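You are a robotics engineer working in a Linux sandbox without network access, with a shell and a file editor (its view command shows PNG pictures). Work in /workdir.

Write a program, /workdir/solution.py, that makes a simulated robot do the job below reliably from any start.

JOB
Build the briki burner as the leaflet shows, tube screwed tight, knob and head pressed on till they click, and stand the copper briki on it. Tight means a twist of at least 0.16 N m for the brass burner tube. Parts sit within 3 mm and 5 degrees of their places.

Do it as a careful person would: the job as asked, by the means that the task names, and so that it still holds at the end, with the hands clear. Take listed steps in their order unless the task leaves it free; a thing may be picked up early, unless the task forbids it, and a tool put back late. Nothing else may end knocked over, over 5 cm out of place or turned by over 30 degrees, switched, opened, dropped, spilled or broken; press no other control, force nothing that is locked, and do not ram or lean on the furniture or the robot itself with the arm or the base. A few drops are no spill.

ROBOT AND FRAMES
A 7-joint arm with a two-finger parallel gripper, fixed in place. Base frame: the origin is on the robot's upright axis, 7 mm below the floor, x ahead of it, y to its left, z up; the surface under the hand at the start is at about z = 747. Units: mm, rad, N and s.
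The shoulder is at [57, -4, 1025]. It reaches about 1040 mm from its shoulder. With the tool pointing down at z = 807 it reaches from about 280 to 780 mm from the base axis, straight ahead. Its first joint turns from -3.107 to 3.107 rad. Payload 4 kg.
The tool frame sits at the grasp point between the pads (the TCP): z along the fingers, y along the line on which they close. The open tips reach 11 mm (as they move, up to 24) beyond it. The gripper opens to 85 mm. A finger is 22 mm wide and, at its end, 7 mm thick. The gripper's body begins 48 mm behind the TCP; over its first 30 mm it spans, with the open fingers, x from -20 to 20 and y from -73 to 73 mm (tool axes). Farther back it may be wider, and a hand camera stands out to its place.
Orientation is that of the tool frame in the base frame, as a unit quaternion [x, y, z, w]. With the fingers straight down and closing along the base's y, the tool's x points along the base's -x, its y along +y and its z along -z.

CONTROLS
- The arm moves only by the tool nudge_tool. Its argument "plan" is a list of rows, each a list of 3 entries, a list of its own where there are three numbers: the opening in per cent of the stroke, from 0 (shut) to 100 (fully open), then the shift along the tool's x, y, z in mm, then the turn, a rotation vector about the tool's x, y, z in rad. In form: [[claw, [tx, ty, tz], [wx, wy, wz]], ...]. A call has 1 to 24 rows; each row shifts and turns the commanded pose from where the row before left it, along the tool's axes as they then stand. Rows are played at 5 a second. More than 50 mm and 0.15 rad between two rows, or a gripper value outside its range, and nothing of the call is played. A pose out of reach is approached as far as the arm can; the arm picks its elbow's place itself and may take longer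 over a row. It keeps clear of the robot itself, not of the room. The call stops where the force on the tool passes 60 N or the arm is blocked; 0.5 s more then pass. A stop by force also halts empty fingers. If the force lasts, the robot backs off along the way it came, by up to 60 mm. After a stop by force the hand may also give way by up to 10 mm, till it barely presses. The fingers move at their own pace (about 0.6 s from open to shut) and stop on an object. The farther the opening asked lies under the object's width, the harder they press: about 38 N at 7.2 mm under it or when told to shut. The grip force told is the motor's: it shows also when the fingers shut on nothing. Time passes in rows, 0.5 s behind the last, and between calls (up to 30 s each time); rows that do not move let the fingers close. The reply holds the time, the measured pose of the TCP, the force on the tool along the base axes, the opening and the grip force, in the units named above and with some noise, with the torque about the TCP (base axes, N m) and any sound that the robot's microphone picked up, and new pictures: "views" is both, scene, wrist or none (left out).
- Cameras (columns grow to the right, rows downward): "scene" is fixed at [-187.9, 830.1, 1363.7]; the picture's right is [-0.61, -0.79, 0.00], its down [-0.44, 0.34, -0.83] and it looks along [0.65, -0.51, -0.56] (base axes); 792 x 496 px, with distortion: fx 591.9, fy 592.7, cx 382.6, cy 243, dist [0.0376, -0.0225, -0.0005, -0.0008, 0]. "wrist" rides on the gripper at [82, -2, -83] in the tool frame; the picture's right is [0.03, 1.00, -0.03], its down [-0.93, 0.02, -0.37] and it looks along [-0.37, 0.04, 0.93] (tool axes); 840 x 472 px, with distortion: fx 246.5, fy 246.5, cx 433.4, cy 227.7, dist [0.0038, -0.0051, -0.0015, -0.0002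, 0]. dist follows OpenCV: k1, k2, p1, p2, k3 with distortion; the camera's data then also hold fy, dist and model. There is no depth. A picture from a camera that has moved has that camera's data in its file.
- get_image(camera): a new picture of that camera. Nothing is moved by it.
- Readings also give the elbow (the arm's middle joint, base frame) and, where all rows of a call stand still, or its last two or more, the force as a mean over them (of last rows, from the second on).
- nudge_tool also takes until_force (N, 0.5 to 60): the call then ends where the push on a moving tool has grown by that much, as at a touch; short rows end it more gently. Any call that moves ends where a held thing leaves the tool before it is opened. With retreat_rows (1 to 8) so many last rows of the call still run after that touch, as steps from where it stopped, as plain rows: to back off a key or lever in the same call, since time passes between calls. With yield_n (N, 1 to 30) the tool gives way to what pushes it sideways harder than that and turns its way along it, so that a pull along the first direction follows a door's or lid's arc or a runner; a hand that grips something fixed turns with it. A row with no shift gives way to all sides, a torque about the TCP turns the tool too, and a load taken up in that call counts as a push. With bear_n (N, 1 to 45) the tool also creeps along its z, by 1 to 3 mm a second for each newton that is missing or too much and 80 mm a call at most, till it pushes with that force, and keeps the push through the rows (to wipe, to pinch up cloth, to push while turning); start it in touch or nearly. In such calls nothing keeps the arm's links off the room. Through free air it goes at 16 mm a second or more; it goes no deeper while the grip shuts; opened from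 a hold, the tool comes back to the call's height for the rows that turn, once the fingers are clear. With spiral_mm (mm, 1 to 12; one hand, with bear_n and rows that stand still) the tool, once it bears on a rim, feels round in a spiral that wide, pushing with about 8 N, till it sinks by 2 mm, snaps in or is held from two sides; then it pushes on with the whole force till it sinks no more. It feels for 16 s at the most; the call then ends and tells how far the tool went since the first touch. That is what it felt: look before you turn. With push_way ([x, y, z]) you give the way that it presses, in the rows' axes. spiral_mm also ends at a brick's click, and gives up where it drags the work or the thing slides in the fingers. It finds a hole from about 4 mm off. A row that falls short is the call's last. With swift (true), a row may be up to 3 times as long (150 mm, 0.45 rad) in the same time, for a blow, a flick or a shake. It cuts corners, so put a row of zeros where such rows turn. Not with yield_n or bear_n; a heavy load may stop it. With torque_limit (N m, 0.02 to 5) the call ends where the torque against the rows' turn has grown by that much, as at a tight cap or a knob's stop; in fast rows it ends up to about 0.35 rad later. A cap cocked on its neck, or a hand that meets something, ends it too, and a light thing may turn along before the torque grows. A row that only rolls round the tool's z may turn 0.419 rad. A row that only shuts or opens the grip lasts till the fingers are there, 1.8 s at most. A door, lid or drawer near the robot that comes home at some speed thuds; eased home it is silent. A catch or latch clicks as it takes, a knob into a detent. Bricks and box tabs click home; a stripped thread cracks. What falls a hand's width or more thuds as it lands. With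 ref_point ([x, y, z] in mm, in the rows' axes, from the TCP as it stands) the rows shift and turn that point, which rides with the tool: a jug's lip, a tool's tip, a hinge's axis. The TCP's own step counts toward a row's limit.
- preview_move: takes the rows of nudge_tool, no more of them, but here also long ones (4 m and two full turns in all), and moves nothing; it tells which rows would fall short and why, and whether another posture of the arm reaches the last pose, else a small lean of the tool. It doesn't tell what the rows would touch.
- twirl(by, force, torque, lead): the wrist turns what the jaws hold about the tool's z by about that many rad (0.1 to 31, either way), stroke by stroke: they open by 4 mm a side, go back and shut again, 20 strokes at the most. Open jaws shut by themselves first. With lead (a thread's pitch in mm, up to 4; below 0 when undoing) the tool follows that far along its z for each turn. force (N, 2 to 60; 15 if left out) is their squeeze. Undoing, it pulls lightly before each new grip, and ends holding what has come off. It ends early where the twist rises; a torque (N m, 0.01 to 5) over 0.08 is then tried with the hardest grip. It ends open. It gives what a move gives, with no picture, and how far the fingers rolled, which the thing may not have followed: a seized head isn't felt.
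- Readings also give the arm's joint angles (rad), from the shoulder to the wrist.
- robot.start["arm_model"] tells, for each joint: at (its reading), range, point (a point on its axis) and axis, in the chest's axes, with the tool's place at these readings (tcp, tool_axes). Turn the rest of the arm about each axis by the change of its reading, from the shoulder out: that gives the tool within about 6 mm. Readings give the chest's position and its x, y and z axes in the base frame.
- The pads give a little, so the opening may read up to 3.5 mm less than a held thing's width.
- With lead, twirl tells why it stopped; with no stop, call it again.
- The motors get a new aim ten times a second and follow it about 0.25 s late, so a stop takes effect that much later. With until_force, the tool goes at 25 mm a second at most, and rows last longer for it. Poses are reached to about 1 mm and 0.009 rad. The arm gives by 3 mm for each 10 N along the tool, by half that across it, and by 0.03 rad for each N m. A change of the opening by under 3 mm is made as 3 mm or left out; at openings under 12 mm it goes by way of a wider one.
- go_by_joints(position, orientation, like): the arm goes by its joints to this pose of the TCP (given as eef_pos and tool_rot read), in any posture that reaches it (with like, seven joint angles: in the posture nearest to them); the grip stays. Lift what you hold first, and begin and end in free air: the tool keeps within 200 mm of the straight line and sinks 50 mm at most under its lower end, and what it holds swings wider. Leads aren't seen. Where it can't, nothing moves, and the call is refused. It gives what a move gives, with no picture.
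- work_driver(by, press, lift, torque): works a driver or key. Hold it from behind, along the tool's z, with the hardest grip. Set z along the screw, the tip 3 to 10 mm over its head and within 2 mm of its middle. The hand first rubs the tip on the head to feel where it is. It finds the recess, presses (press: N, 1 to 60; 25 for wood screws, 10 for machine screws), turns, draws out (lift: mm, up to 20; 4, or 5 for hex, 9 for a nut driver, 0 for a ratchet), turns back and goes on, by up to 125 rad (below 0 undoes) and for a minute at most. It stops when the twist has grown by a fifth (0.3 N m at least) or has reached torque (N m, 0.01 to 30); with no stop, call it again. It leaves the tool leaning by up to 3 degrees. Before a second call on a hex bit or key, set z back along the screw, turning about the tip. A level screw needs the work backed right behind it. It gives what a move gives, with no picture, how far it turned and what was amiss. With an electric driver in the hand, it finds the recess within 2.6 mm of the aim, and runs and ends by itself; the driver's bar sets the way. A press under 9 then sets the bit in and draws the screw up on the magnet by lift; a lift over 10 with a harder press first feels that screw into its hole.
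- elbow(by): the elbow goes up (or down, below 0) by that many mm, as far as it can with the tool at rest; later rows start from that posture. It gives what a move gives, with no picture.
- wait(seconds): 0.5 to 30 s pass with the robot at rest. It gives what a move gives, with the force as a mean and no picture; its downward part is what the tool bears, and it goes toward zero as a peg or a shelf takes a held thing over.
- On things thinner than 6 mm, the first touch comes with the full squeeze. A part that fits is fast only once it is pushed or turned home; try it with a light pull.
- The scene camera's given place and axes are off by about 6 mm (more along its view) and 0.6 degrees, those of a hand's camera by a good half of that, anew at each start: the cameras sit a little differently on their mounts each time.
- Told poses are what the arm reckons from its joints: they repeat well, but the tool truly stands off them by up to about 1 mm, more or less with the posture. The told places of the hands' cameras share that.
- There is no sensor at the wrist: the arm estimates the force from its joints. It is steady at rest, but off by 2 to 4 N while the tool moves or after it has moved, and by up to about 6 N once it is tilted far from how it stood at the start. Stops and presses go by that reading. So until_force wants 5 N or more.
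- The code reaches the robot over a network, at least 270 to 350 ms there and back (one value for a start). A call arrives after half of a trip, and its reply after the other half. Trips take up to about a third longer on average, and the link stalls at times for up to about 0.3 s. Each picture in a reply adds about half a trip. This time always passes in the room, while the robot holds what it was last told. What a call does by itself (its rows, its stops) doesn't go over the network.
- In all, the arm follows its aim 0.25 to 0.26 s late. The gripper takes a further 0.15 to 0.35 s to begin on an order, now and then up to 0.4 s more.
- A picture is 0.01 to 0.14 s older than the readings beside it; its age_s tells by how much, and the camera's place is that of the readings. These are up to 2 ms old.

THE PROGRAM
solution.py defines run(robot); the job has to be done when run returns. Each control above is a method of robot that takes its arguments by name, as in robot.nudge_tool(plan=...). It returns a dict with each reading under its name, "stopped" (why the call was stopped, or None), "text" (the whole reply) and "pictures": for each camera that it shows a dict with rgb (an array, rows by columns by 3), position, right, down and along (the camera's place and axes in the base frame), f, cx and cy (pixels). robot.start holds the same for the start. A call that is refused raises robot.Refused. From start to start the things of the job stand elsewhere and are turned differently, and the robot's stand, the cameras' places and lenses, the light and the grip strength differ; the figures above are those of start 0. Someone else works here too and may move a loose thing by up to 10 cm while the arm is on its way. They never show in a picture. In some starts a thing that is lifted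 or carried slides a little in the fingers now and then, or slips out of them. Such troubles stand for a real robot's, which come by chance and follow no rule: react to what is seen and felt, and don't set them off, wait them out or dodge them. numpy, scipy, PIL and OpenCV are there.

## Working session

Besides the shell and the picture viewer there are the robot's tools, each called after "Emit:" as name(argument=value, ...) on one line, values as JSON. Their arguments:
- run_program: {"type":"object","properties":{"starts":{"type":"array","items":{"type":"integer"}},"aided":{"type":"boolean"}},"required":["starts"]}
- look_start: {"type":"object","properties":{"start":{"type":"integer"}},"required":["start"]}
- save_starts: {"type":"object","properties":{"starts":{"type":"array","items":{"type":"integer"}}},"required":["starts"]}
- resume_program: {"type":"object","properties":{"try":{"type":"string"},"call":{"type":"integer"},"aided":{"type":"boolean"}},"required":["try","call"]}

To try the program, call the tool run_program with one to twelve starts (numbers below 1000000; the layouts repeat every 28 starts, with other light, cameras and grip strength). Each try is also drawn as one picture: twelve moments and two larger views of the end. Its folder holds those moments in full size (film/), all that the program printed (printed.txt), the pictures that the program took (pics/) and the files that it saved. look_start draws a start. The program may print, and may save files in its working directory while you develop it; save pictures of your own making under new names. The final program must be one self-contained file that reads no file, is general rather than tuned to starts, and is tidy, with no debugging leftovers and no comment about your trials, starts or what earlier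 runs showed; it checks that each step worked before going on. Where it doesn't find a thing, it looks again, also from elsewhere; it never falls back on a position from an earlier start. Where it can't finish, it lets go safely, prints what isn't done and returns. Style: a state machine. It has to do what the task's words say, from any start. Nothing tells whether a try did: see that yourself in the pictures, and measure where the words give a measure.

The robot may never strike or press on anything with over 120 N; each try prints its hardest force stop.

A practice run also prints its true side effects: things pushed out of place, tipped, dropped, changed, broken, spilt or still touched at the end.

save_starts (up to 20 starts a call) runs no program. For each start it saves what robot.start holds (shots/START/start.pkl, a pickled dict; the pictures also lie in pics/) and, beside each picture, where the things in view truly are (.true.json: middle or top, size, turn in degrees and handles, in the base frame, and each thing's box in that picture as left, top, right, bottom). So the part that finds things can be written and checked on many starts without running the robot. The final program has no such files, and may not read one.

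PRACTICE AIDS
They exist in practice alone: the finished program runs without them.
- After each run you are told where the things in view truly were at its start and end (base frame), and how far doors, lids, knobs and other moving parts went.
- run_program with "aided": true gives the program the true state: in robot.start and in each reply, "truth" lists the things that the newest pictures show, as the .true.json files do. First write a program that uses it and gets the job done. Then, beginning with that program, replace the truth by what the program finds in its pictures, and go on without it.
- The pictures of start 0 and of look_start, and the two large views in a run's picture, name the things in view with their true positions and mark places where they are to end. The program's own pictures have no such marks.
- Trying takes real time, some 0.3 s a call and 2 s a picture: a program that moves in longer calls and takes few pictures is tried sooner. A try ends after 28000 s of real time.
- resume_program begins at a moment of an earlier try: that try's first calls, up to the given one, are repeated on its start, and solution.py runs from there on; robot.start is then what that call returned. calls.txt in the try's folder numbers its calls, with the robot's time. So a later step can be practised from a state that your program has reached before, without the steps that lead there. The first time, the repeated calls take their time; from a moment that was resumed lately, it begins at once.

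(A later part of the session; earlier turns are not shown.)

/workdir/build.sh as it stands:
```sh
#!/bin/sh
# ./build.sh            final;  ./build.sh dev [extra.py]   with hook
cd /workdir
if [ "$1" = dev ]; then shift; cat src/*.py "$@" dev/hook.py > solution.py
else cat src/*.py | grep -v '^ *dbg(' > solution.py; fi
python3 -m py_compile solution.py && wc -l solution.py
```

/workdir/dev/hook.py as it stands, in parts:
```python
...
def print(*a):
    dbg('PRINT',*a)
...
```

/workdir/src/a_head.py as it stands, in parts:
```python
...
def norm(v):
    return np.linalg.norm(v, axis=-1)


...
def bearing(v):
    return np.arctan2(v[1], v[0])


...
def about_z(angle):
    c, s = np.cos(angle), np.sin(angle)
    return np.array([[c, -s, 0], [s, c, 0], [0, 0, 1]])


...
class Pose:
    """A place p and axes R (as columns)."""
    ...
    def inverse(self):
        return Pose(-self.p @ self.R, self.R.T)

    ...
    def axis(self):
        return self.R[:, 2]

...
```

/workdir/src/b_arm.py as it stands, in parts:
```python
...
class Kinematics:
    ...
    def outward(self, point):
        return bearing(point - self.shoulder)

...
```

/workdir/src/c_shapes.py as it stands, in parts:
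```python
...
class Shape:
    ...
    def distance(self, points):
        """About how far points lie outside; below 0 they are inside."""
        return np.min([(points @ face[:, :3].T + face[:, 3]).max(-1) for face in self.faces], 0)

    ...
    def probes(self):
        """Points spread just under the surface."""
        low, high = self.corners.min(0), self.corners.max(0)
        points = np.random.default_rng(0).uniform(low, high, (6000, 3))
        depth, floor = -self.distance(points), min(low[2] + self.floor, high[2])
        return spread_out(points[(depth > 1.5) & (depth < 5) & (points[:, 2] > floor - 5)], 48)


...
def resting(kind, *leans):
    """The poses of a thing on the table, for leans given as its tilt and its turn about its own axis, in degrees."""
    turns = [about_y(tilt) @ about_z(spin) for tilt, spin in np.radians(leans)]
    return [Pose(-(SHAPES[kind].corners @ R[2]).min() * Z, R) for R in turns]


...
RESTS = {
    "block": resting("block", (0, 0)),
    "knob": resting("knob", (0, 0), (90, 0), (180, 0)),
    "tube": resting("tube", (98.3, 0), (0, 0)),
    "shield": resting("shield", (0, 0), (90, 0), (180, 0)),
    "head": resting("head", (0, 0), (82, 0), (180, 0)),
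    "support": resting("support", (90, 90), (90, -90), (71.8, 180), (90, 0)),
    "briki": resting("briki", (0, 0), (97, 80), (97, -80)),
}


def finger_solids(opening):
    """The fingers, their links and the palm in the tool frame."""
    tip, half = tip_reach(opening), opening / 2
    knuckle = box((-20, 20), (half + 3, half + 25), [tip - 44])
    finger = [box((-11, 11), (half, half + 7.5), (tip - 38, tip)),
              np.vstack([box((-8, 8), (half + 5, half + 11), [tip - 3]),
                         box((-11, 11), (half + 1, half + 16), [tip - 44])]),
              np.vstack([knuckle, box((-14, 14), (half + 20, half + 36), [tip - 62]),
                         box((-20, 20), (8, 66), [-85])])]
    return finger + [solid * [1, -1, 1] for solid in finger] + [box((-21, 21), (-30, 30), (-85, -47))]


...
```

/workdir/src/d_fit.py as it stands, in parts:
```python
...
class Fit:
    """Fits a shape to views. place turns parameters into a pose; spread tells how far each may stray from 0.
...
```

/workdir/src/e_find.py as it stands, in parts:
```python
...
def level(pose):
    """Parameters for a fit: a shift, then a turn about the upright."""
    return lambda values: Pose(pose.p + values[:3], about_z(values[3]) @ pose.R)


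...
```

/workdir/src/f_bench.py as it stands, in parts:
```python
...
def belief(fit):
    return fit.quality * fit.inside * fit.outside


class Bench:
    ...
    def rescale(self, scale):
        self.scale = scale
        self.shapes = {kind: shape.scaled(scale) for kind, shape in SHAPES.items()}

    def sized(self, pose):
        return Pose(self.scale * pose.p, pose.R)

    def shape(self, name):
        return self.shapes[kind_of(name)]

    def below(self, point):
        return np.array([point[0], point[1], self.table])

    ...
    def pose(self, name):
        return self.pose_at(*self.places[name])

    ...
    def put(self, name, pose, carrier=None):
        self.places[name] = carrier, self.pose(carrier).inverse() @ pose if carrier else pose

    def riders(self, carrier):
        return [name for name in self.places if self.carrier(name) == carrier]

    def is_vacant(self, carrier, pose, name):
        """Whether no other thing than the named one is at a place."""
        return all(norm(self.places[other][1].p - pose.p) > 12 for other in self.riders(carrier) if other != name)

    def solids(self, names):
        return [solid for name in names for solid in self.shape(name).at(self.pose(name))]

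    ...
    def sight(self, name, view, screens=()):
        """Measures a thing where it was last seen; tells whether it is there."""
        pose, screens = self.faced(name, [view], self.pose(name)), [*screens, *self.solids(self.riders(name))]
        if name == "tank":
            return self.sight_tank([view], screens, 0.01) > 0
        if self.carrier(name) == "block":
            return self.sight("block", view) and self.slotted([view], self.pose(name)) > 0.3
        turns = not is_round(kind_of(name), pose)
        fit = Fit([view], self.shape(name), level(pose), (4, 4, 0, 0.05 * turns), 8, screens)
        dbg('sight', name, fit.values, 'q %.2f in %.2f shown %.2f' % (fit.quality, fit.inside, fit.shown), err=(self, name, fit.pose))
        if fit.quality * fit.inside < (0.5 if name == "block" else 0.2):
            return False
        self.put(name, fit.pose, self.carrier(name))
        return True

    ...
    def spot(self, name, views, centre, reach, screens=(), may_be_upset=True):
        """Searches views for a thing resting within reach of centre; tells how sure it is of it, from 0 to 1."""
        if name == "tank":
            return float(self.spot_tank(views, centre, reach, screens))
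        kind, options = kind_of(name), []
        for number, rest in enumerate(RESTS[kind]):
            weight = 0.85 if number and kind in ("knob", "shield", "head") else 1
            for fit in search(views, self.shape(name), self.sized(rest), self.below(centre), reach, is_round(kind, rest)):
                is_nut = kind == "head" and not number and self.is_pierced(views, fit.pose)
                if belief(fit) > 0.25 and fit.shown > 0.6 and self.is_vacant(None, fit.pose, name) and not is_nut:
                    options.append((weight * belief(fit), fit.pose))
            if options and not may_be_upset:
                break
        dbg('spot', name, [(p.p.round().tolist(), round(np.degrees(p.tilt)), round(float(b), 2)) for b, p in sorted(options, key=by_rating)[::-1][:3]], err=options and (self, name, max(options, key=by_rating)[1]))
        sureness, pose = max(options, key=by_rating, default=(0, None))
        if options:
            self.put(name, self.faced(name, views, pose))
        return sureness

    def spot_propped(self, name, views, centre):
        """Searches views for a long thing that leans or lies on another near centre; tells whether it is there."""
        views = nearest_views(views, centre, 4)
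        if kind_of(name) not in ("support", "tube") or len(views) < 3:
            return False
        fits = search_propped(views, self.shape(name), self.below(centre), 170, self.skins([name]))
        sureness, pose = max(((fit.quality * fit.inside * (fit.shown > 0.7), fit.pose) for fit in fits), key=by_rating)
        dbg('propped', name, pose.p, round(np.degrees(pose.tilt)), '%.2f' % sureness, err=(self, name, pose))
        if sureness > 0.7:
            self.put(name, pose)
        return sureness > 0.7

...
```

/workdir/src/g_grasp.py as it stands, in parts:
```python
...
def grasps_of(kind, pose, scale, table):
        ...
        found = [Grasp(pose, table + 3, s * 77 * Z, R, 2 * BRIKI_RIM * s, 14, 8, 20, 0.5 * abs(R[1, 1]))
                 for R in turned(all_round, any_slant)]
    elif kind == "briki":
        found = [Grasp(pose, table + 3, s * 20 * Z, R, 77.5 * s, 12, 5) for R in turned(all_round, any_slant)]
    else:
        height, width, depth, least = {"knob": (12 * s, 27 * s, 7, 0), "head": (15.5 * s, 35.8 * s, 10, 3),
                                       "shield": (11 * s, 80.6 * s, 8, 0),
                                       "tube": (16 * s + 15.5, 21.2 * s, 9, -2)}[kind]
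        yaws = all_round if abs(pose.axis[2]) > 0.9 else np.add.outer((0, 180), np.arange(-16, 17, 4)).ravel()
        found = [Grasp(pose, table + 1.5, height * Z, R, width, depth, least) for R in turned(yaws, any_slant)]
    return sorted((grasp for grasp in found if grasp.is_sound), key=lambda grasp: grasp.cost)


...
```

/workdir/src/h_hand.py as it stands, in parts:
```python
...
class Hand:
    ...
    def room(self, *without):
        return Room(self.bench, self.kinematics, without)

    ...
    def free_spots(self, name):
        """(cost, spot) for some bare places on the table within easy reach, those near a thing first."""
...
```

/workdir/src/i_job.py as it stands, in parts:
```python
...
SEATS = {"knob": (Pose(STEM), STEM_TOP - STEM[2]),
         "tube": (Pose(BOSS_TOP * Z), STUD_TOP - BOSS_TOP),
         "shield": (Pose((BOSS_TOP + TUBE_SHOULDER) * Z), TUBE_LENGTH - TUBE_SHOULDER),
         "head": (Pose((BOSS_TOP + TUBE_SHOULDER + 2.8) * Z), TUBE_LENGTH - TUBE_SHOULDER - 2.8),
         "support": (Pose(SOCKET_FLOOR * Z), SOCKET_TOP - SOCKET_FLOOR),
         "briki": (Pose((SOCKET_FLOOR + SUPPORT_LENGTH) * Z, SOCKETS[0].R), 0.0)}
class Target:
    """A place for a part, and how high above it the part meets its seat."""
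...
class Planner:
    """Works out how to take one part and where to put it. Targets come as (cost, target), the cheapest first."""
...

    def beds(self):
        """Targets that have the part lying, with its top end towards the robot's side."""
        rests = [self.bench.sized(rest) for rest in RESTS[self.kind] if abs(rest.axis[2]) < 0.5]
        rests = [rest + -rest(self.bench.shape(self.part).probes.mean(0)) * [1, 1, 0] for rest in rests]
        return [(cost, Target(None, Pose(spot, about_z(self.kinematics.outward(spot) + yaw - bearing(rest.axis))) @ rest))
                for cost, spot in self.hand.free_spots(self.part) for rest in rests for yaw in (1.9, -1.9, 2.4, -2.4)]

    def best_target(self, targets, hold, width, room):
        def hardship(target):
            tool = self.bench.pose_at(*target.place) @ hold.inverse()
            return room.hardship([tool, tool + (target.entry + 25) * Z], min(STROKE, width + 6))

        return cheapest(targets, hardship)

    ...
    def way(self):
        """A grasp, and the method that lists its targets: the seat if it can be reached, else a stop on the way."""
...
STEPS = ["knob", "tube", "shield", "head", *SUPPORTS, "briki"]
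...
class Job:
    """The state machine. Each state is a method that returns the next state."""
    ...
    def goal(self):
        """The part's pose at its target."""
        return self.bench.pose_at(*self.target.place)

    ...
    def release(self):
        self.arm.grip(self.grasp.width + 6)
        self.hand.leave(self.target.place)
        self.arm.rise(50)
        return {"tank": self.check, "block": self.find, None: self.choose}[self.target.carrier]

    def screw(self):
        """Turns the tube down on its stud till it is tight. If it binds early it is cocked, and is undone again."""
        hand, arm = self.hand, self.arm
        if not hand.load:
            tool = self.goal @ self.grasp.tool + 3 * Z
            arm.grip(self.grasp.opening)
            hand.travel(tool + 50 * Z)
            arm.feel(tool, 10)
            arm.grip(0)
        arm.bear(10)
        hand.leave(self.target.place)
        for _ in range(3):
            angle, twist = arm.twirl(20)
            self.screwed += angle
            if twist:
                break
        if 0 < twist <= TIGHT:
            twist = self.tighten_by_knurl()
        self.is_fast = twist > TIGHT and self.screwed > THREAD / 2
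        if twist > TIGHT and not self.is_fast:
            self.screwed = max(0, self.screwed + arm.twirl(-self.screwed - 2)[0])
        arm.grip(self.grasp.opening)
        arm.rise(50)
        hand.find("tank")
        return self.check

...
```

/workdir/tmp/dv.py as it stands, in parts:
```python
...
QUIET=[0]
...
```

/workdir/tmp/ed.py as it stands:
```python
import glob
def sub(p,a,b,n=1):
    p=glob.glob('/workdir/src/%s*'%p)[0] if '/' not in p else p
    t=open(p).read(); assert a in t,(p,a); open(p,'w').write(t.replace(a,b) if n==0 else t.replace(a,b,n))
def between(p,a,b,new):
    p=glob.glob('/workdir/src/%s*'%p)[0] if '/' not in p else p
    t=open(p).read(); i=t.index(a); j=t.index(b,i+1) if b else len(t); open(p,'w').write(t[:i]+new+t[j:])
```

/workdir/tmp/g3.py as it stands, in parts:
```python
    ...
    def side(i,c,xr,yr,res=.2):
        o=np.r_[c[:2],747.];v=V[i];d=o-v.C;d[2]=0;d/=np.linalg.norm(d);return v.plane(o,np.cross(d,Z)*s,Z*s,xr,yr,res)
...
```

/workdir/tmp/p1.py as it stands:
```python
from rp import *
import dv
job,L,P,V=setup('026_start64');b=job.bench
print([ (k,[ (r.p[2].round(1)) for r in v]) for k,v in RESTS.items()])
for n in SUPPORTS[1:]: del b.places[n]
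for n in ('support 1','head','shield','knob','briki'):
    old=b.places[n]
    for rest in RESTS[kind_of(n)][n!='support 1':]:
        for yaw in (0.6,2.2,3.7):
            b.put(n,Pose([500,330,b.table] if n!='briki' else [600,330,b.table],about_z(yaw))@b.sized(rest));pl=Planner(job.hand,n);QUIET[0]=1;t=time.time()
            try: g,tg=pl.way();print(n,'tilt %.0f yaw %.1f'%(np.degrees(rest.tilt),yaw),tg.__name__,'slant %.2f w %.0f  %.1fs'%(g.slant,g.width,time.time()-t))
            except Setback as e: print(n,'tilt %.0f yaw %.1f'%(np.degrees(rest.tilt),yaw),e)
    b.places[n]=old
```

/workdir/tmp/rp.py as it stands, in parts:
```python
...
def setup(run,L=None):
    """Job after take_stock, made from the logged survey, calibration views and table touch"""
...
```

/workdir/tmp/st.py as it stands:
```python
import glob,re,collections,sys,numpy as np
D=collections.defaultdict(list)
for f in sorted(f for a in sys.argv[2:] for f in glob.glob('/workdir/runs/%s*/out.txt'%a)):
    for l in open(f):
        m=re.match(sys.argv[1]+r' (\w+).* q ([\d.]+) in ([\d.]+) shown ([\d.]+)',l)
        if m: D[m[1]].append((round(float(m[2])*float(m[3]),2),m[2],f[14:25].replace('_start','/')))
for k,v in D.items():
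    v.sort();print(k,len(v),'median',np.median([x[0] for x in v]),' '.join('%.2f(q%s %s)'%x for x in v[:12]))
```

```bash
cd /workdir/tmp; python3 - <<'E'
from ed import *
sub('i_','''        rests = [self.bench.sized(rest) for rest in RESTS[self.kind] if abs(rest.axis[2]) < 0.5]
''','''        rests = resting("head", (97, 0)) if self.kind == "head" else RESTS[self.kind]
        rests = [self.bench.sized(rest) for rest in rests if abs(rest.axis[2]) < 0.5]
''')
E
OMP_NUM_THREADS=1 python3 p1.py | grep "tilt.*yaw" | cut -c1-100
cat > mklate.py <<'E'
# mklate.py RUN ndone -> dev/late.py : take up a resumed try with its calibration and the first parts done
from rp import *
import sys
QUIET[0]=1
job,L,P,V=setup(sys.argv[1]);b=job.bench;t=b.pose('tank')
open('/workdir/dev/late.py','w').write(f'''
_init=Job.__init__
def _late(s,r):
    _init(s,r);b=s.bench;b.mount[:]={b.mount.tolist()};b.centre[2]={b.table};b.rescale({b.scale});b.put('tank',Pose({t.p.tolist()},about_z({t.yaw})))
    s.is_measured=True;s.tries=1
    for n in STEPS[:{sys.argv[2]}]: s.todo.remove(n);b.places[n]=('tank',b.sized(SEATS[n][0]))
    s.planner=Planner(s.hand,s.todo[0])
Job.__init__=_late
''')
E
OMP_NUM_THREADS=1 python3 mklate.py 031_start83 4; cd ..; ./build.sh dev dev/late.py
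```

```text
support 1 tilt 90 yaw 0.6 beds slant 1.44 w 12  1.2s
support 1 tilt 90 yaw 2.2 stands slant 0.92 w 12  0.4s
support 1 tilt 90 yaw 3.7 stands slant 0.92 w 12  0.4s
support 1 tilt 90 yaw 0.6 beds slant 1.57 w 39  0.9s
support 1 tilt 90 yaw 2.2 stands slant 0.92 w 12  0.5s
support 1 tilt 90 yaw 3.7 stands slant 0.92 w 12  0.4s
support 1 tilt 72 yaw 0.6 stands slant 1.18 w 6  0.5s
support 1 tilt 72 yaw 2.2 seats slant 0.65 w 6  0.1s
support 1 tilt 72 yaw 3.7 seats slant 0.65 w 6  0.0s
support 1 tilt 90 yaw 0.6 beds slant 1.57 w 6  0.7s
support 1 tilt 90 yaw 2.2 stands slant 1.18 w 6  0.5s
support 1 tilt 90 yaw 3.7 stands slant 1.05 w 6  0.4s
head tilt 82 yaw 0.6 beds slant 1.44 w 33  0.4s
head tilt 82 yaw 2.2 stands slant 0.65 w 33  0.4s
head tilt 82 yaw 3.7 stands slant 0.79 w 33  0.6s
head tilt 180 yaw 0.6 there is no way to take it
head tilt 180 yaw 2.2 there is no way to take it
head tilt 180 yaw 3.7 there is no way to take it
shield tilt 90 yaw 0.6 beds slant 1.57 w 74  0.5s
shield tilt 90 yaw 2.2 seats slant 0.65 w 74  0.1s
shield tilt 90 yaw 3.7 seats slant 0.65 w 74  0.1s
shield tilt 180 yaw 0.6 beds slant 2.88 w 74  0.9s
shield tilt 180 yaw 2.2 there is no way to take it
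shield tilt 180 yaw 3.7 beds slant 2.88 w 74  0.8s
knob tilt 90 yaw 0.6 beds slant 1.57 w 25  0.4s
knob tilt 90 yaw 2.2 stands slant 1.18 w 25  0.7s
knob tilt 90 yaw 3.7 seats slant 0.65 w 25  0.1s
knob tilt 180 yaw 0.6 beds slant 2.62 w 25  1.9s
knob tilt 180 yaw 2.2 there is no way to take it
knob tilt 180 yaw 3.7 there is no way to take it
briki tilt 97 yaw 0.6 beds slant 1.57 w 71  0.2s
briki tilt 97 yaw 2.2 stands slant 1.18 w 71  0.4s
briki tilt 97 yaw 3.7 stands slant 1.18 w 71  0.2s
briki tilt 97 yaw 0.6 beds slant 1.57 w 71  0.2s
briki tilt 97 yaw 2.2 stands slant 1.18 w 71  0.4s
briki tilt 97 yaw 3.7 stands slant 1.05 w 71  0.2s
2034 solution.py
```

```bash
cd /workdir/tmp; python3 - <<'E'
from ed import *
between('i_','''    def beds(self):''','''    def best_target(''','''    def beds(self):
        """Targets that have the part lying, if may be with its top end towards the robot's side."""
        bench, options = self.bench, []
        rests = [bench.sized(rest) for rest in BEDS.get(self.kind, RESTS[self.kind]) if abs(rest.axis[2]) < 0.5]
        for (cost, spot), rest, yaw in itertools.product(self.hand.free_spots(self.part), rests,
                                                         (1.9, -1.9, 2.4, -2.4, 1, -1)):
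            pose = Pose(spot, about_z(self.kinematics.outward(spot) + yaw - bearing(rest.axis))) @ rest
            pose += (spot - pose(bench.shape(self.part).probes.mean(0))) * [1, 1, 0]
            options.append((cost + 5 * (abs(yaw) == 1), Target(None, pose)))
        return sorted(options, key=by_rating)

''')
sub('c_','''def finger_solids''','''def finger_solids''')
sub('c_','''(97, 80), (97, -80)),
}
''','''(97, 80), (97, -80)),
}
# Let go like this, these tip over into lying; the hand need not lean as far.
BEDS = {"knob": resting("knob", (105, 0)), "head": resting("head", (100, 0))}
''')
E
cat > p2.py <<'E'
from rp import *
QUIET[0]=1
job,L,P,V=setup('026_start64');b=job.bench
for n in ('head','knob','shield'):
    old=b.places[n]
    for at in ([500,330],old[1].p[:2]):
      for yaw in (0,0.6,1.2):
        b.put(n,Pose([*at,b.table],about_z(yaw))@b.sized(RESTS[n][2]));pl=Planner(job.hand,n);t=time.time();s=''
        try:
          for i in range(5):
            g,tg=pl.way();s+=' %s %.2f'%(tg.__name__,g.slant)
            if tg.__name__=='seats': break
            b.places[n]=pl.best_target(tg(),g.tool.inverse(),g.width,pl.room())[1].place
            if tg.__name__=='beds': p=b.pose(n);b.put(n,Pose(b.below(p.p),about_z(bearing(p.axis)))@b.sized(RESTS[n][1]))
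        except Setback as e: s+=' NO WAY'
        print(n,np.round(at),yaw,s,'%.1fs'%(time.time()-t))
    b.places[n]=old
E
OMP_NUM_THREADS=1 python3 p2.py
```

```text
head [500 330] 0  NO WAY 0.5s
head [500 330] 0.6  NO WAY 0.1s
head [500 330] 1.2  NO WAY 0.1s
head [356. 332.] 0  NO WAY 0.1s
head [356. 332.] 0.6  NO WAY 0.1s
head [356. 332.] 1.2  NO WAY 0.1s
knob [500 330] 0  beds 2.62 seats 0.65 2.0s
knob [500 330] 0.6  beds 2.75 beds 1.57 seats 0.65 2.4s
knob [500 330] 1.2  beds 2.75 beds 1.57 seats 0.65 2.5s
knob [548. 375.] 0  beds 2.88 beds 1.57 seats 0.65 2.0s
knob [548. 375.] 0.6  beds 2.88 beds 1.57 seats 0.65 2.0s
knob [548. 375.] 1.2  beds 2.88 beds 1.57 seats 0.65 2.0s
shield [500 330] 0  NO WAY 1.0s
shield [500 330] 0.6  beds 2.88 beds 1.70 beds 1.57 beds 1.57 beds 1.57 3.9s
shield [500 330] 1.2  beds 2.88 beds 1.70 beds 1.57 beds 1.57 beds 1.57 3.9s
shield [312. 264.] 0  beds 2.88 beds 1.70 beds 1.57 beds 1.57 beds 1.57 3.7s
shield [312. 264.] 0.6  beds 2.88 beds 1.70 beds 1.57 beds 1.57 beds 1.57 3.8s
shield [312. 264.] 1.2  beds 2.88 beds 1.70 beds 1.57 beds 1.57 beds 1.57 3.7s
```

Emit:
resume_program(try="031_start83", call=241, aided=true)

```text
start 83: the program ran to its end; ended at 899 s after 118 calls; force stops 0; side effects: none; picture: runs/032_start83/film.png
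truly, at the start (base frame, mm): blue burner tank middle [424.0, 436.0, 775.0], turned -27.0 degrees; steel wind shield middle [365.0, 594.0, 749.0], turned -33.0 degrees; black pot support middle [703.0, 321.0, 791.0], turned 48.0 degrees; black pot support middle [674.0, 347.0, 791.0], turned 48.0 degrees; black pot support middle [646.0, 372.0, 791.0], turned 48.0 degrees; copper briki middle [548.0, 297.0, 791.0], turned 58.0 degrees; black valve knob middle [188.0, 445.0, 750.0], turned -123.0 degrees; brass burner tube middle [228.0, 497.0, 753.0], turned -157.0 degrees; brass burner head middle [284.0, 291.0, 750.0], turned -25.0 degrees; pepper mill middle [375.0, 238.0, 831.0], turned 164.0 degrees; green coffee pack middle [454.0, -290.0, 760.0], turned -29.0 degrees
truly, at the end (base frame, mm): blue burner tank middle [419.0, 436.0, 775.0], turned -30.0 degrees; steel wind shield middle [419.0, 437.0, 846.0], turned -48.0 degrees; black pot support middle [437.0, 469.0, 827.0], turned 60.0 degrees; black pot support middle [438.0, 404.0, 827.0], turned -60.0 degrees; black pot support middle [381.0, 437.0, 827.0], turned -180.0 degrees; copper briki middle [439.0, 403.0, 919.0], turned -59.0 degrees; black valve knob middle [396.0, 397.0, 796.0], turned -133.0 degrees; brass burner tube middle [419.0, 436.0, 825.0], turned 15.0 degrees; brass burner head middle [419.0, 436.0, 850.0], turned -86.0 degrees; pepper mill middle [375.0, 238.0, 831.0], turned 164.0 degrees
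```

```bash
cd /workdir; grep "STATE\|PRINT\|propped\|sight\|slots\|seated" runs/032_start83/out.txt | sed -n '/propped/p;/choose support 3/,/choose briki/p' | grep -v "STATE \(pick\|carry\|lower\|appr\)" | cut -c1-140; cd tmp; python3 - <<'E'
from ed import *
sub('g_','''        yaws = all_round if''','''        if pose.tilt > 3:
            height, width = 4 * s, width - 2.6 * s * (kind == "head")
        yaws = all_round if''')
E
OMP_NUM_THREADS=1 python3 p2.py
```

```text
STATE choose support 3
sight support 3 [-0.93  3.65  0.    0.04] q 0.89 in 0.98 shown 1.00 ERR [  1.8   1.8 -11.3] 0.0 tilt 88
sight support 3 [-0.    0.04  0.   -0.  ] q 0.81 in 0.98 shown 1.00 ERR [  1.7   1.9 -11.3] 0.0 tilt 88
STATE release support 3
STATE choose support 3
sight support 3 [-1.28 -1.28  0.    0.01] q 0.72 in 0.85 shown 1.00 ERR [-0.9 13.4  0.7] 0.0 tilt 71
sight support 3 [ 0.92 -8.78  0.   -0.  ] q 0.88 in 0.95 shown 1.00 ERR [0.1 4.6 0.7] 0.0 tilt 71
STATE release support 3
STATE check support 3
seated support 3 [-0.01 -0.15 -0.16  0.  ] q 0.86 in 0.98 shown 1.00 1 ERR [-0.1 -0.7 -0.4] -0.3 tilt 0
STATE go_on support 3
STATE choose briki
head [500 330] 0  NO WAY 2.9s
head [500 330] 0.6  beds 2.75 stands 0.52 seats 0.00 3.4s
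head [500 330] 1.2  beds 2.75 stands 0.52 seats 0.00 3.4s
head [356. 332.] 0  beds 2.49 beds 1.44 stands 0.52 seats 0.00 3.8s
head [356. 332.] 0.6  beds 2.62 beds 1.44 stands 0.52 seats 0.00 3.8s
head [356. 332.] 1.2  beds 2.88 stands 0.39 seats 0.00 2.8s
knob [500 330] 0  beds 2.62 seats 0.65 2.5s
knob [500 330] 0.6  beds 2.75 beds 1.57 seats 0.65 3.2s
knob [500 330] 1.2  beds 2.75 beds 1.57 seats 0.65 3.1s
knob [548. 375.] 0  beds 2.88 beds 1.57 seats 0.65 2.4s
knob [548. 375.] 0.6  beds 2.88 beds 1.57 seats 0.65 2.3s
knob [548. 375.] 1.2  beds 2.75 beds 1.57 seats 0.65 2.3s
shield [500 330] 0  beds 2.62 beds 1.70 beds 1.57 beds 1.57 beds 1.57 4.7s
shield [500 330] 0.6  beds 2.75 beds 1.70 beds 1.57 beds 1.57 beds 1.57 5.0s
shield [500 330] 1.2  beds 2.75 beds 1.70 beds 1.57 beds 1.57 beds 1.57 5.4s
shield [312. 264.] 0  beds 2.49 beds 1.70 beds 1.57 beds 1.57 beds 1.57 4.9s
shield [312. 264.] 0.6  beds 2.49 beds 1.70 beds 1.57 beds 1.57 beds 1.57 5.1s
shield [312. 264.] 1.2  beds 2.75 beds 1.70 beds 1.57 beds 1.57 beds 1.57 5.0s
```

```bash
cd /workdir/tmp; python3 st.py sight 026 030 031 2>&1 | cut -c1-250 | head -30; python3 - <<'E'
from ed import *
sub('f_','''    def solids(self, names):''','''    def has_room(self, name, pose):
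        """Whether a thing can be at a pose without running through another."""
        probes = pose(self.shape(name).probes)
        return all(self.shape(other).distance(self.pose(other).inverse()(probes)).min() > -4
                   for other in self.riders(None) if other != name)

    def solids(self, names):''')
sub('f_',"and self.is_vacant(None, fit.pose, name) and","and self.has_room(name, fit.pose) and")
E
grep -n "is_vacant" ../src/*.py
```

```text
knob 58 median 0.715 0.00(q0.00 030/78) 0.00(q0.00 031/83) 0.30(q0.43 030/80) 0.46(q0.65 030/79) 0.46(q0.65 031/79) 0.50(q0.61 026/66) 0.51(q0.72 026/68) 0.52(q0.56 030/80) 0.53(q0.71 030/64) 0.55(q0.66 026/63) 0.56(q0.85 031/83) 0.57(q0.74 030/82)
tube 138 median 0.72 0.29(q0.46 026/72) 0.31(q0.47 026/72) 0.47(q0.48 026/66) 0.47(q0.48 031/79) 0.49(q0.50 030/76) 0.50(q0.53 030/77) 0.51(q0.53 030/82) 0.53(q0.54 026/66) 0.53(q0.55 030/60) 0.54(q0.55 026/74) 0.58(q0.59 026/66) 0.59(q0.60 026/63)
shield 62 median 0.735 0.00(q0.04 030/69) 0.00(q0.05 030/59) 0.00(q0.05 030/79) 0.00(q0.05 030/83) 0.43(q0.85 030/60) 0.45(q0.65 030/82) 0.49(q0.70 030/76) 0.53(q0.66 026/71) 0.53(q0.70 030/81) 0.55(q0.64 026/72) 0.55(q0.74 026/74) 0.57(q0.75 026/73)
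head 63 median 0.88 0.00(q0.00 026/72) 0.21(q0.32 030/81) 0.21(q0.33 030/81) 0.26(q0.32 030/81) 0.29(q0.36 030/81) 0.61(q0.86 030/60) 0.67(q0.89 030/60) 0.81(q0.85 030/64) 0.81(q0.92 026/74) 0.82(q0.90 026/69) 0.82(q0.90 030/69) 0.83(q0.91 030/77)
block 276 median 0.97 0.79(q0.82 026/65) 0.80(q0.82 026/65) 0.83(q0.87 030/59) 0.86(q0.89 026/65) 0.87(q0.99 026/69) 0.88(q0.90 030/79) 0.88(q0.95 026/69) 0.89(q1.00 026/69) 0.90(q0.93 026/63) 0.91(q0.98 031/83) 0.91(q0.98 031/83) 0.91(q0.99 031/83)
briki 54 median 0.73 0.00(q0.00 026/67) 0.00(q0.00 030/64) 0.00(q0.01 026/69) 0.39(q0.41 030/82) 0.48(q0.49 026/65) 0.59(q0.63 026/73) 0.60(q0.62 026/74) 0.60(q0.63 030/82) 0.62(q0.65 030/77) 0.63(q0.65 031/79) 0.64(q0.65 030/83) 0.64(q0.66 026/71)
support 15 median 0.62 0.13(q0.27 026/64) 0.46(q0.47 026/64) 0.48(q0.49 026/64) 0.54(q0.55 026/64) 0.60(q0.61 026/64) 0.61(q0.62 026/64) 0.62(q0.63 026/64) 0.62(q0.63 026/64) 0.62(q0.63 026/64) 0.63(q0.64 026/64) 0.64(q0.65 026/64) 0.70(q0.71 026/64)
../src/f_bench.py:65:    def is_vacant(self, carrier, pose, name):
../src/i_job.py:36:            options = [(0, pose) for pose in poses if bench.is_vacant("tank", pose, self.part)]
../src/i_job.py:47:            poses = [pose for ways in bench.slots(0) for pose in ways if bench.is_vacant("block", pose, None)]
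```

```bash
cd /workdir/tmp; python3 - <<'E'
from ed import *
between('f_','''    def has_room(''','''    def solids(self, names):''','''    def host(self, name, pose):
        """The name of what a thing at this pose would be stuck in; None if it has room."""
        probes = pose(self.shape(name).probes)
        for other in self.riders(None):
            if other != name and self.shape(other).distance(self.pose(other).inverse()(probes)).min() < -2:
                return other
        return None

''')
sub('f_',"if belief(fit) > 0.25 and fit.shown > 0.6 and self.has_room(name, fit.pose) and not is_nut:","if belief(fit) > 0.25 and fit.shown > 0.6 and not is_nut and not self.host(name, fit.pose):")
sub('f_','''        if sureness > 0.7:
            self.put(name, pose)
''','''        if sureness > 0.7:
            self.put(name, pose, self.host(name, pose) if pose.tilt < 0.2 else None)
''')
sub('f_','''        fit = Fit([view], self.shape(name), level(pose), (4, 4, 0, 0.05 * turns), 8, screens)
''','''        for _ in range(3):
            fit = Fit([view], self.shape(name), level(pose), (4, 4, 0, 0.05 * turns), 8, screens)
            pose = fit.pose
            if norm(fit.values) < 4 or fit.inside < 0.3:
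                break
''')
sub('f_','(0.5 if name == "block" else 0.2)','{"block": 0.5, "head": 0.35}.get(name, 0.2)')
sub('i_','''        return {"tank": self.check, "block": self.find, None: self.choose}[self.target.carrier]
''','''        if self.target.carrier == "tank":
            return self.check
        return self.find if self.target.carrier or self.goal.tilt > 1 else self.choose
''')
E
cd ..; ./build.sh dev dev/late.py
```

```text
2055 solution.py
```

Emit:
resume_program(try="031_start83", call=241, aided=true)

```text
start 83: the program ran to its end; ended at 1031 s after 162 calls; force stops 0; side effects: none; picture: runs/033_start83/film.png
truly, at the start (base frame, mm): blue burner tank middle [424.0, 436.0, 775.0], turned -27.0 degrees; steel wind shield middle [365.0, 594.0, 749.0], turned -33.0 degrees; black pot support middle [703.0, 321.0, 791.0], turned 48.0 degrees; black pot support middle [674.0, 347.0, 791.0], turned 48.0 degrees; black pot support middle [646.0, 372.0, 791.0], turned 48.0 degrees; copper briki middle [548.0, 297.0, 791.0], turned 58.0 degrees; black valve knob middle [188.0, 445.0, 750.0], turned -123.0 degrees; brass burner tube middle [228.0, 497.0, 753.0], turned -157.0 degrees; brass burner head middle [284.0, 291.0, 750.0], turned -25.0 degrees; pepper mill middle [375.0, 238.0, 831.0], turned 164.0 degrees; green coffee pack middle [454.0, -290.0, 760.0], turned -29.0 degrees
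truly, at the end (base frame, mm): blue burner tank middle [419.0, 437.0, 775.0], turned -30.0 degrees; steel wind shield middle [419.0, 437.0, 846.0], turned -48.0 degrees; black pot support middle [438.0, 404.0, 827.0], turned -60.0 degrees; black pot support middle [438.0, 469.0, 827.0], turned 60.0 degrees; black pot support middle [381.0, 437.0, 827.0], turned 180.0 degrees; copper briki middle [439.0, 404.0, 919.0], turned -59.0 degrees; black valve knob middle [396.0, 397.0, 796.0], turned -133.0 degrees; brass burner tube middle [419.0, 437.0, 825.0], turned 15.0 degrees; brass burner head middle [419.0, 437.0, 850.0], turned -86.0 degrees; pepper mill middle [375.0, 238.0, 831.0], turned 164.0 degrees
```

```bash
cd /workdir; grep "STATE\|PRINT\|propped\|sight\|slots\|seated\|spot" runs/033_start83/out.txt | sed -n '/propped/p;/choose support 3/,/choose briki/p' | grep -v "STATE \(pick\|carry\|lower\|appr\)" | cut -c1-190
```

```text
propped support 3 [662.32 390.29 768.62] 87 0.94 ERR [ 0.5  0.4 -1.4] 0.0 tilt 88
STATE choose support 3
sight support 3 [-1.04 -1.51  0.   -0.  ] q 0.89 in 0.98 shown 1.00 ERR [-0.7 -1.  -1.4] 0.0 tilt 88
sight support 3 [ 0.16 -0.51  0.   -0.01] q 0.91 in 0.98 shown 1.00 ERR [-0.7 -1.4 -1.4] 0.0 tilt 88
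PRINT support 3: it slipped out of the fingers
STATE recover support 3
STATE find support 3
spot support 3 []
spot support 3 []
spot support 3 []
propped support 3 [655.84 382.33 770.59] 88 0.90 ERR [-0.6  0.3 -0.3] 0.0 tilt 89
propped support 3 [655.84 382.33 770.59] 88 0.90 ERR [-0.6  0.3 -0.3] 0.0 tilt 89
STATE choose support 3
sight support 3 [-0.44 -0.86  0.   -0.  ] q 0.92 in 0.98 shown 1.00 ERR [-1.2 -0.5 -0.3] 0.0 tilt 89
sight support 3 [0.28 0.63 0.   0.  ] q 0.87 in 0.98 shown 1.00 ERR [-0.8  0.1 -0.3] 0.0 tilt 89
STATE release support 3
STATE find support 3
spot support 3 [([619.0, 269.0, 747.0], 72, 0.39), ([657.0, 227.0, 747.0], 72, 0.29), ([594.0, 296.0, 747.0], 72, 0.27)] ERR [ 8.4 -9.4  0.7] 0.0 tilt 71
spot support 3 [([671.0, 212.0, 747.0], 72, 0.81), ([673.0, 210.0, 747.0], 72, 0.72), ([668.0, 214.0, 747.0], 72, 0.67)] ERR [-0.   0.1  0.7] 0.0 tilt 71
STATE choose support 3
sight support 3 [ 0.05  0.25  0.   -0.  ] q 0.89 in 0.97 shown 1.00 ERR [0.1 0.3 0.7] 0.0 tilt 71
sight support 3 [0.3  0.01 0.   0.  ] q 0.89 in 0.98 shown 1.00 ERR [0.3 0.3 0.7] 0.0 tilt 71
sight block [ 0.37  0.48  0.   -0.01] q 1.00 in 0.95 shown 0.46 ERR [ 0.6  0.4 -0.2] -0.4 tilt 0
sight block [-0.04 -0.18  0.   -0.  ] q 0.89 in 0.96 shown 0.97 ERR [ 0.5  0.3 -0.2] -0.4 tilt 0
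STATE release support 3
STATE find support 3
spot block [([689.0, 356.0, 741.0], 0, 0.66), ([688.0, 356.0, 741.0], 0, 0.66), ([688.0, 356.0, 741.0], 0, 0.65)] ERR [ 0.6 -0.1 -0.2] -0.8 tilt 0
spot block [([688.0, 356.0, 741.0], 0, 0.81), ([688.0, 356.0, 741.0], 0, 0.81), ([688.0, 356.0, 741.0], 0, 0.78)] ERR [ 0.3 -0.1 -0.2] -0.3 tilt 0
slots [0.88 0.05 0.04]
STATE choose support 3
sight block [0.26 0.06 0.   0.  ] q 0.99 in 0.98 shown 1.00 ERR [ 0.6 -0.1 -0.2] -0.2 tilt 0
sight block [-0.19 -0.01  0.   -0.  ] q 1.00 in 0.98 shown 0.89 ERR [ 0.4 -0.1 -0.2] -0.2 tilt 0
STATE release support 3
STATE check support 3
seated support 3 [ 0.74  0.03 -2.91  0.  ] q 0.92 in 0.98 shown 1.00 1 ERR [-0.6 -0.3 -3.2] -0.2 tilt 2
STATE go_on support 3
STATE choose briki
```

```bash
cd /workdir; ./build.sh dev; rm -rf keep/src033; cp -r src keep/src033; cd tmp; OMP_NUM_THREADS=1 python3 t9.py 008 020 2>&1 | cut -c1-200 | tail -30
```

```text
2047 solution.py
008_start20 s1.01 cal[5, 5] bl 0.65 e2.3 br 0.56 e1.4 he 0.84 e2.0 sh 0.83 e1.3 tu 0.75 e1.5 kn 0.86 e1.5 sl 0.91
008_start21 s1.01 cal[5, 5] bl 0.65 e1.0 br 0.64 e1.1 he 0.86 e1.2 sh 0.62 e1.2 tu 0.67 e0.8 kn 0.92 e1.5 sl 0.85
008_start24 s0.97 cal[5, 5] bl 0.74 e1.1 br 0.74 e0.8 he 0.83 e1.7 sh 0.86 e1.2 tu 0.68 e1.7 kn 0.87 e0.9 sl 0.92
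008_start27 s0.90 cal[5, 5] bl 0.65 e0.8 br 0.76 e1.1 he 0.80 e2.5 sh 0.93 e1.3 tu 0.69 e2.6 kn 0.62 e2.0 sl 0.88
008_start29 s0.89 cal[5, 5] bl 0.74 e0.4 br 0.56 e0.7 he 0.88 e0.6 sh 0.81 e0.8 tu 0.64 e1.6 kn 0.92 e0.7 sl 0.90
008_start30 s0.92 cal[5, 5] bl 0.75 e1.1 br 0.62 e0.6 he 0.90 e0.9 sh 0.96 e1.2 tu 0.83/0.26 e1.0 kn 0.69 e1.3 sl 0.89
008_start35 s0.97 cal[5, 5] bl 0.61 e1.0 br 0.54 e0.7 he 0.71 e1.2 sh 0.97 e1.1 tu 0.63 e1.9 kn 0.88 e1.3 sl 0.95
008_start37 s0.91 cal[5, 5] bl 0.64 e0.5 br 0.42 e1.9 he 0.91 e0.5 sh 0.77 e1.2 tu 0.80/0.30 e0.3 kn 0.93 e0.2 sl 0.96
008_start39 s0.95 cal[5, 5] bl 0.65 e0.7 br 0.58 e0.7 he 0.78/0.26 e0.4 sh 0.86 e0.8 tu 0.72 e2.5 kn 0.94 e0.8 sl 0.91
008_start43 s0.97 cal[5, 5] bl 0.71 e1.7 br 0.61 e1.4 he 0.90 e1.5 sh 0.89 e1.1 tu 0.79 e2.5 kn 0.77 e1.7 sl 0.94
008_start45 s0.98 cal[5, 5] bl 0.72 e1.2 br 0.80 e0.9 he 0.90 e1.1 sh 0.95 e1.7 tu 0.69 e0.3 kn 0.91 e0.4 sl 0.82
008_start47 s0.95 cal[5, 5] bl 0.73 e2.1 br 0.71 e3.5 he 0.86/0.28 e1.9 sh 0.69 e5.2 tu 0.62 e2.8 kn 0.62 e2.0 sl 0.82
020_start28 s1.02 cal[5, 5] bl 0.68 e0.3 br 0.48 e0.8 he 0.94 e1.0 sh 0.86 e0.2 tu 0.75/0.29 e0.7 kn 0.82 e0.9 sl 0.78
020_start31 s0.97 cal[5, 5] bl 0.67 e0.4 br 0.70 e0.2 he 0.98 e0.2 sh 0.53 e1.0 tu 0.77 e0.5 kn 0.89 e0.4 sl 0.92
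020_start32 s0.91 cal[5, 5] bl 0.68 e1.4 br 0.62 e1.5 he 0.90 e0.8 sh 0.90 e0.8 tu 0.80/0.26 e1.7 kn 0.80 e1.5 sl 0.94
020_start33 s0.94 cal[5, 5] bl 0.68 e1.5 br 0.58 e1.0 he 0.83 e0.5 sh 0.85 e1.5 tu 0.80 e1.4 kn 0.91 e1.1 sl 0.87
020_start34 s0.97 cal[5, 5] bl 0.77 e0.7 br 0.68 e0.7 he 0.88 e0.2 sh 0.93 e0.7 tu 0.70 e1.7 kn 0.91 e0.9 sl 0.95
020_start36 s0.92 cal[5, 5] bl 0.78 e0.5 br 0.73 e1.1 he 0.84/0.26 e1.4 sh 0.60 e2.2 tu 0.86/0.27 e1.2 kn 0.94 e2.2 sl 0.68
```

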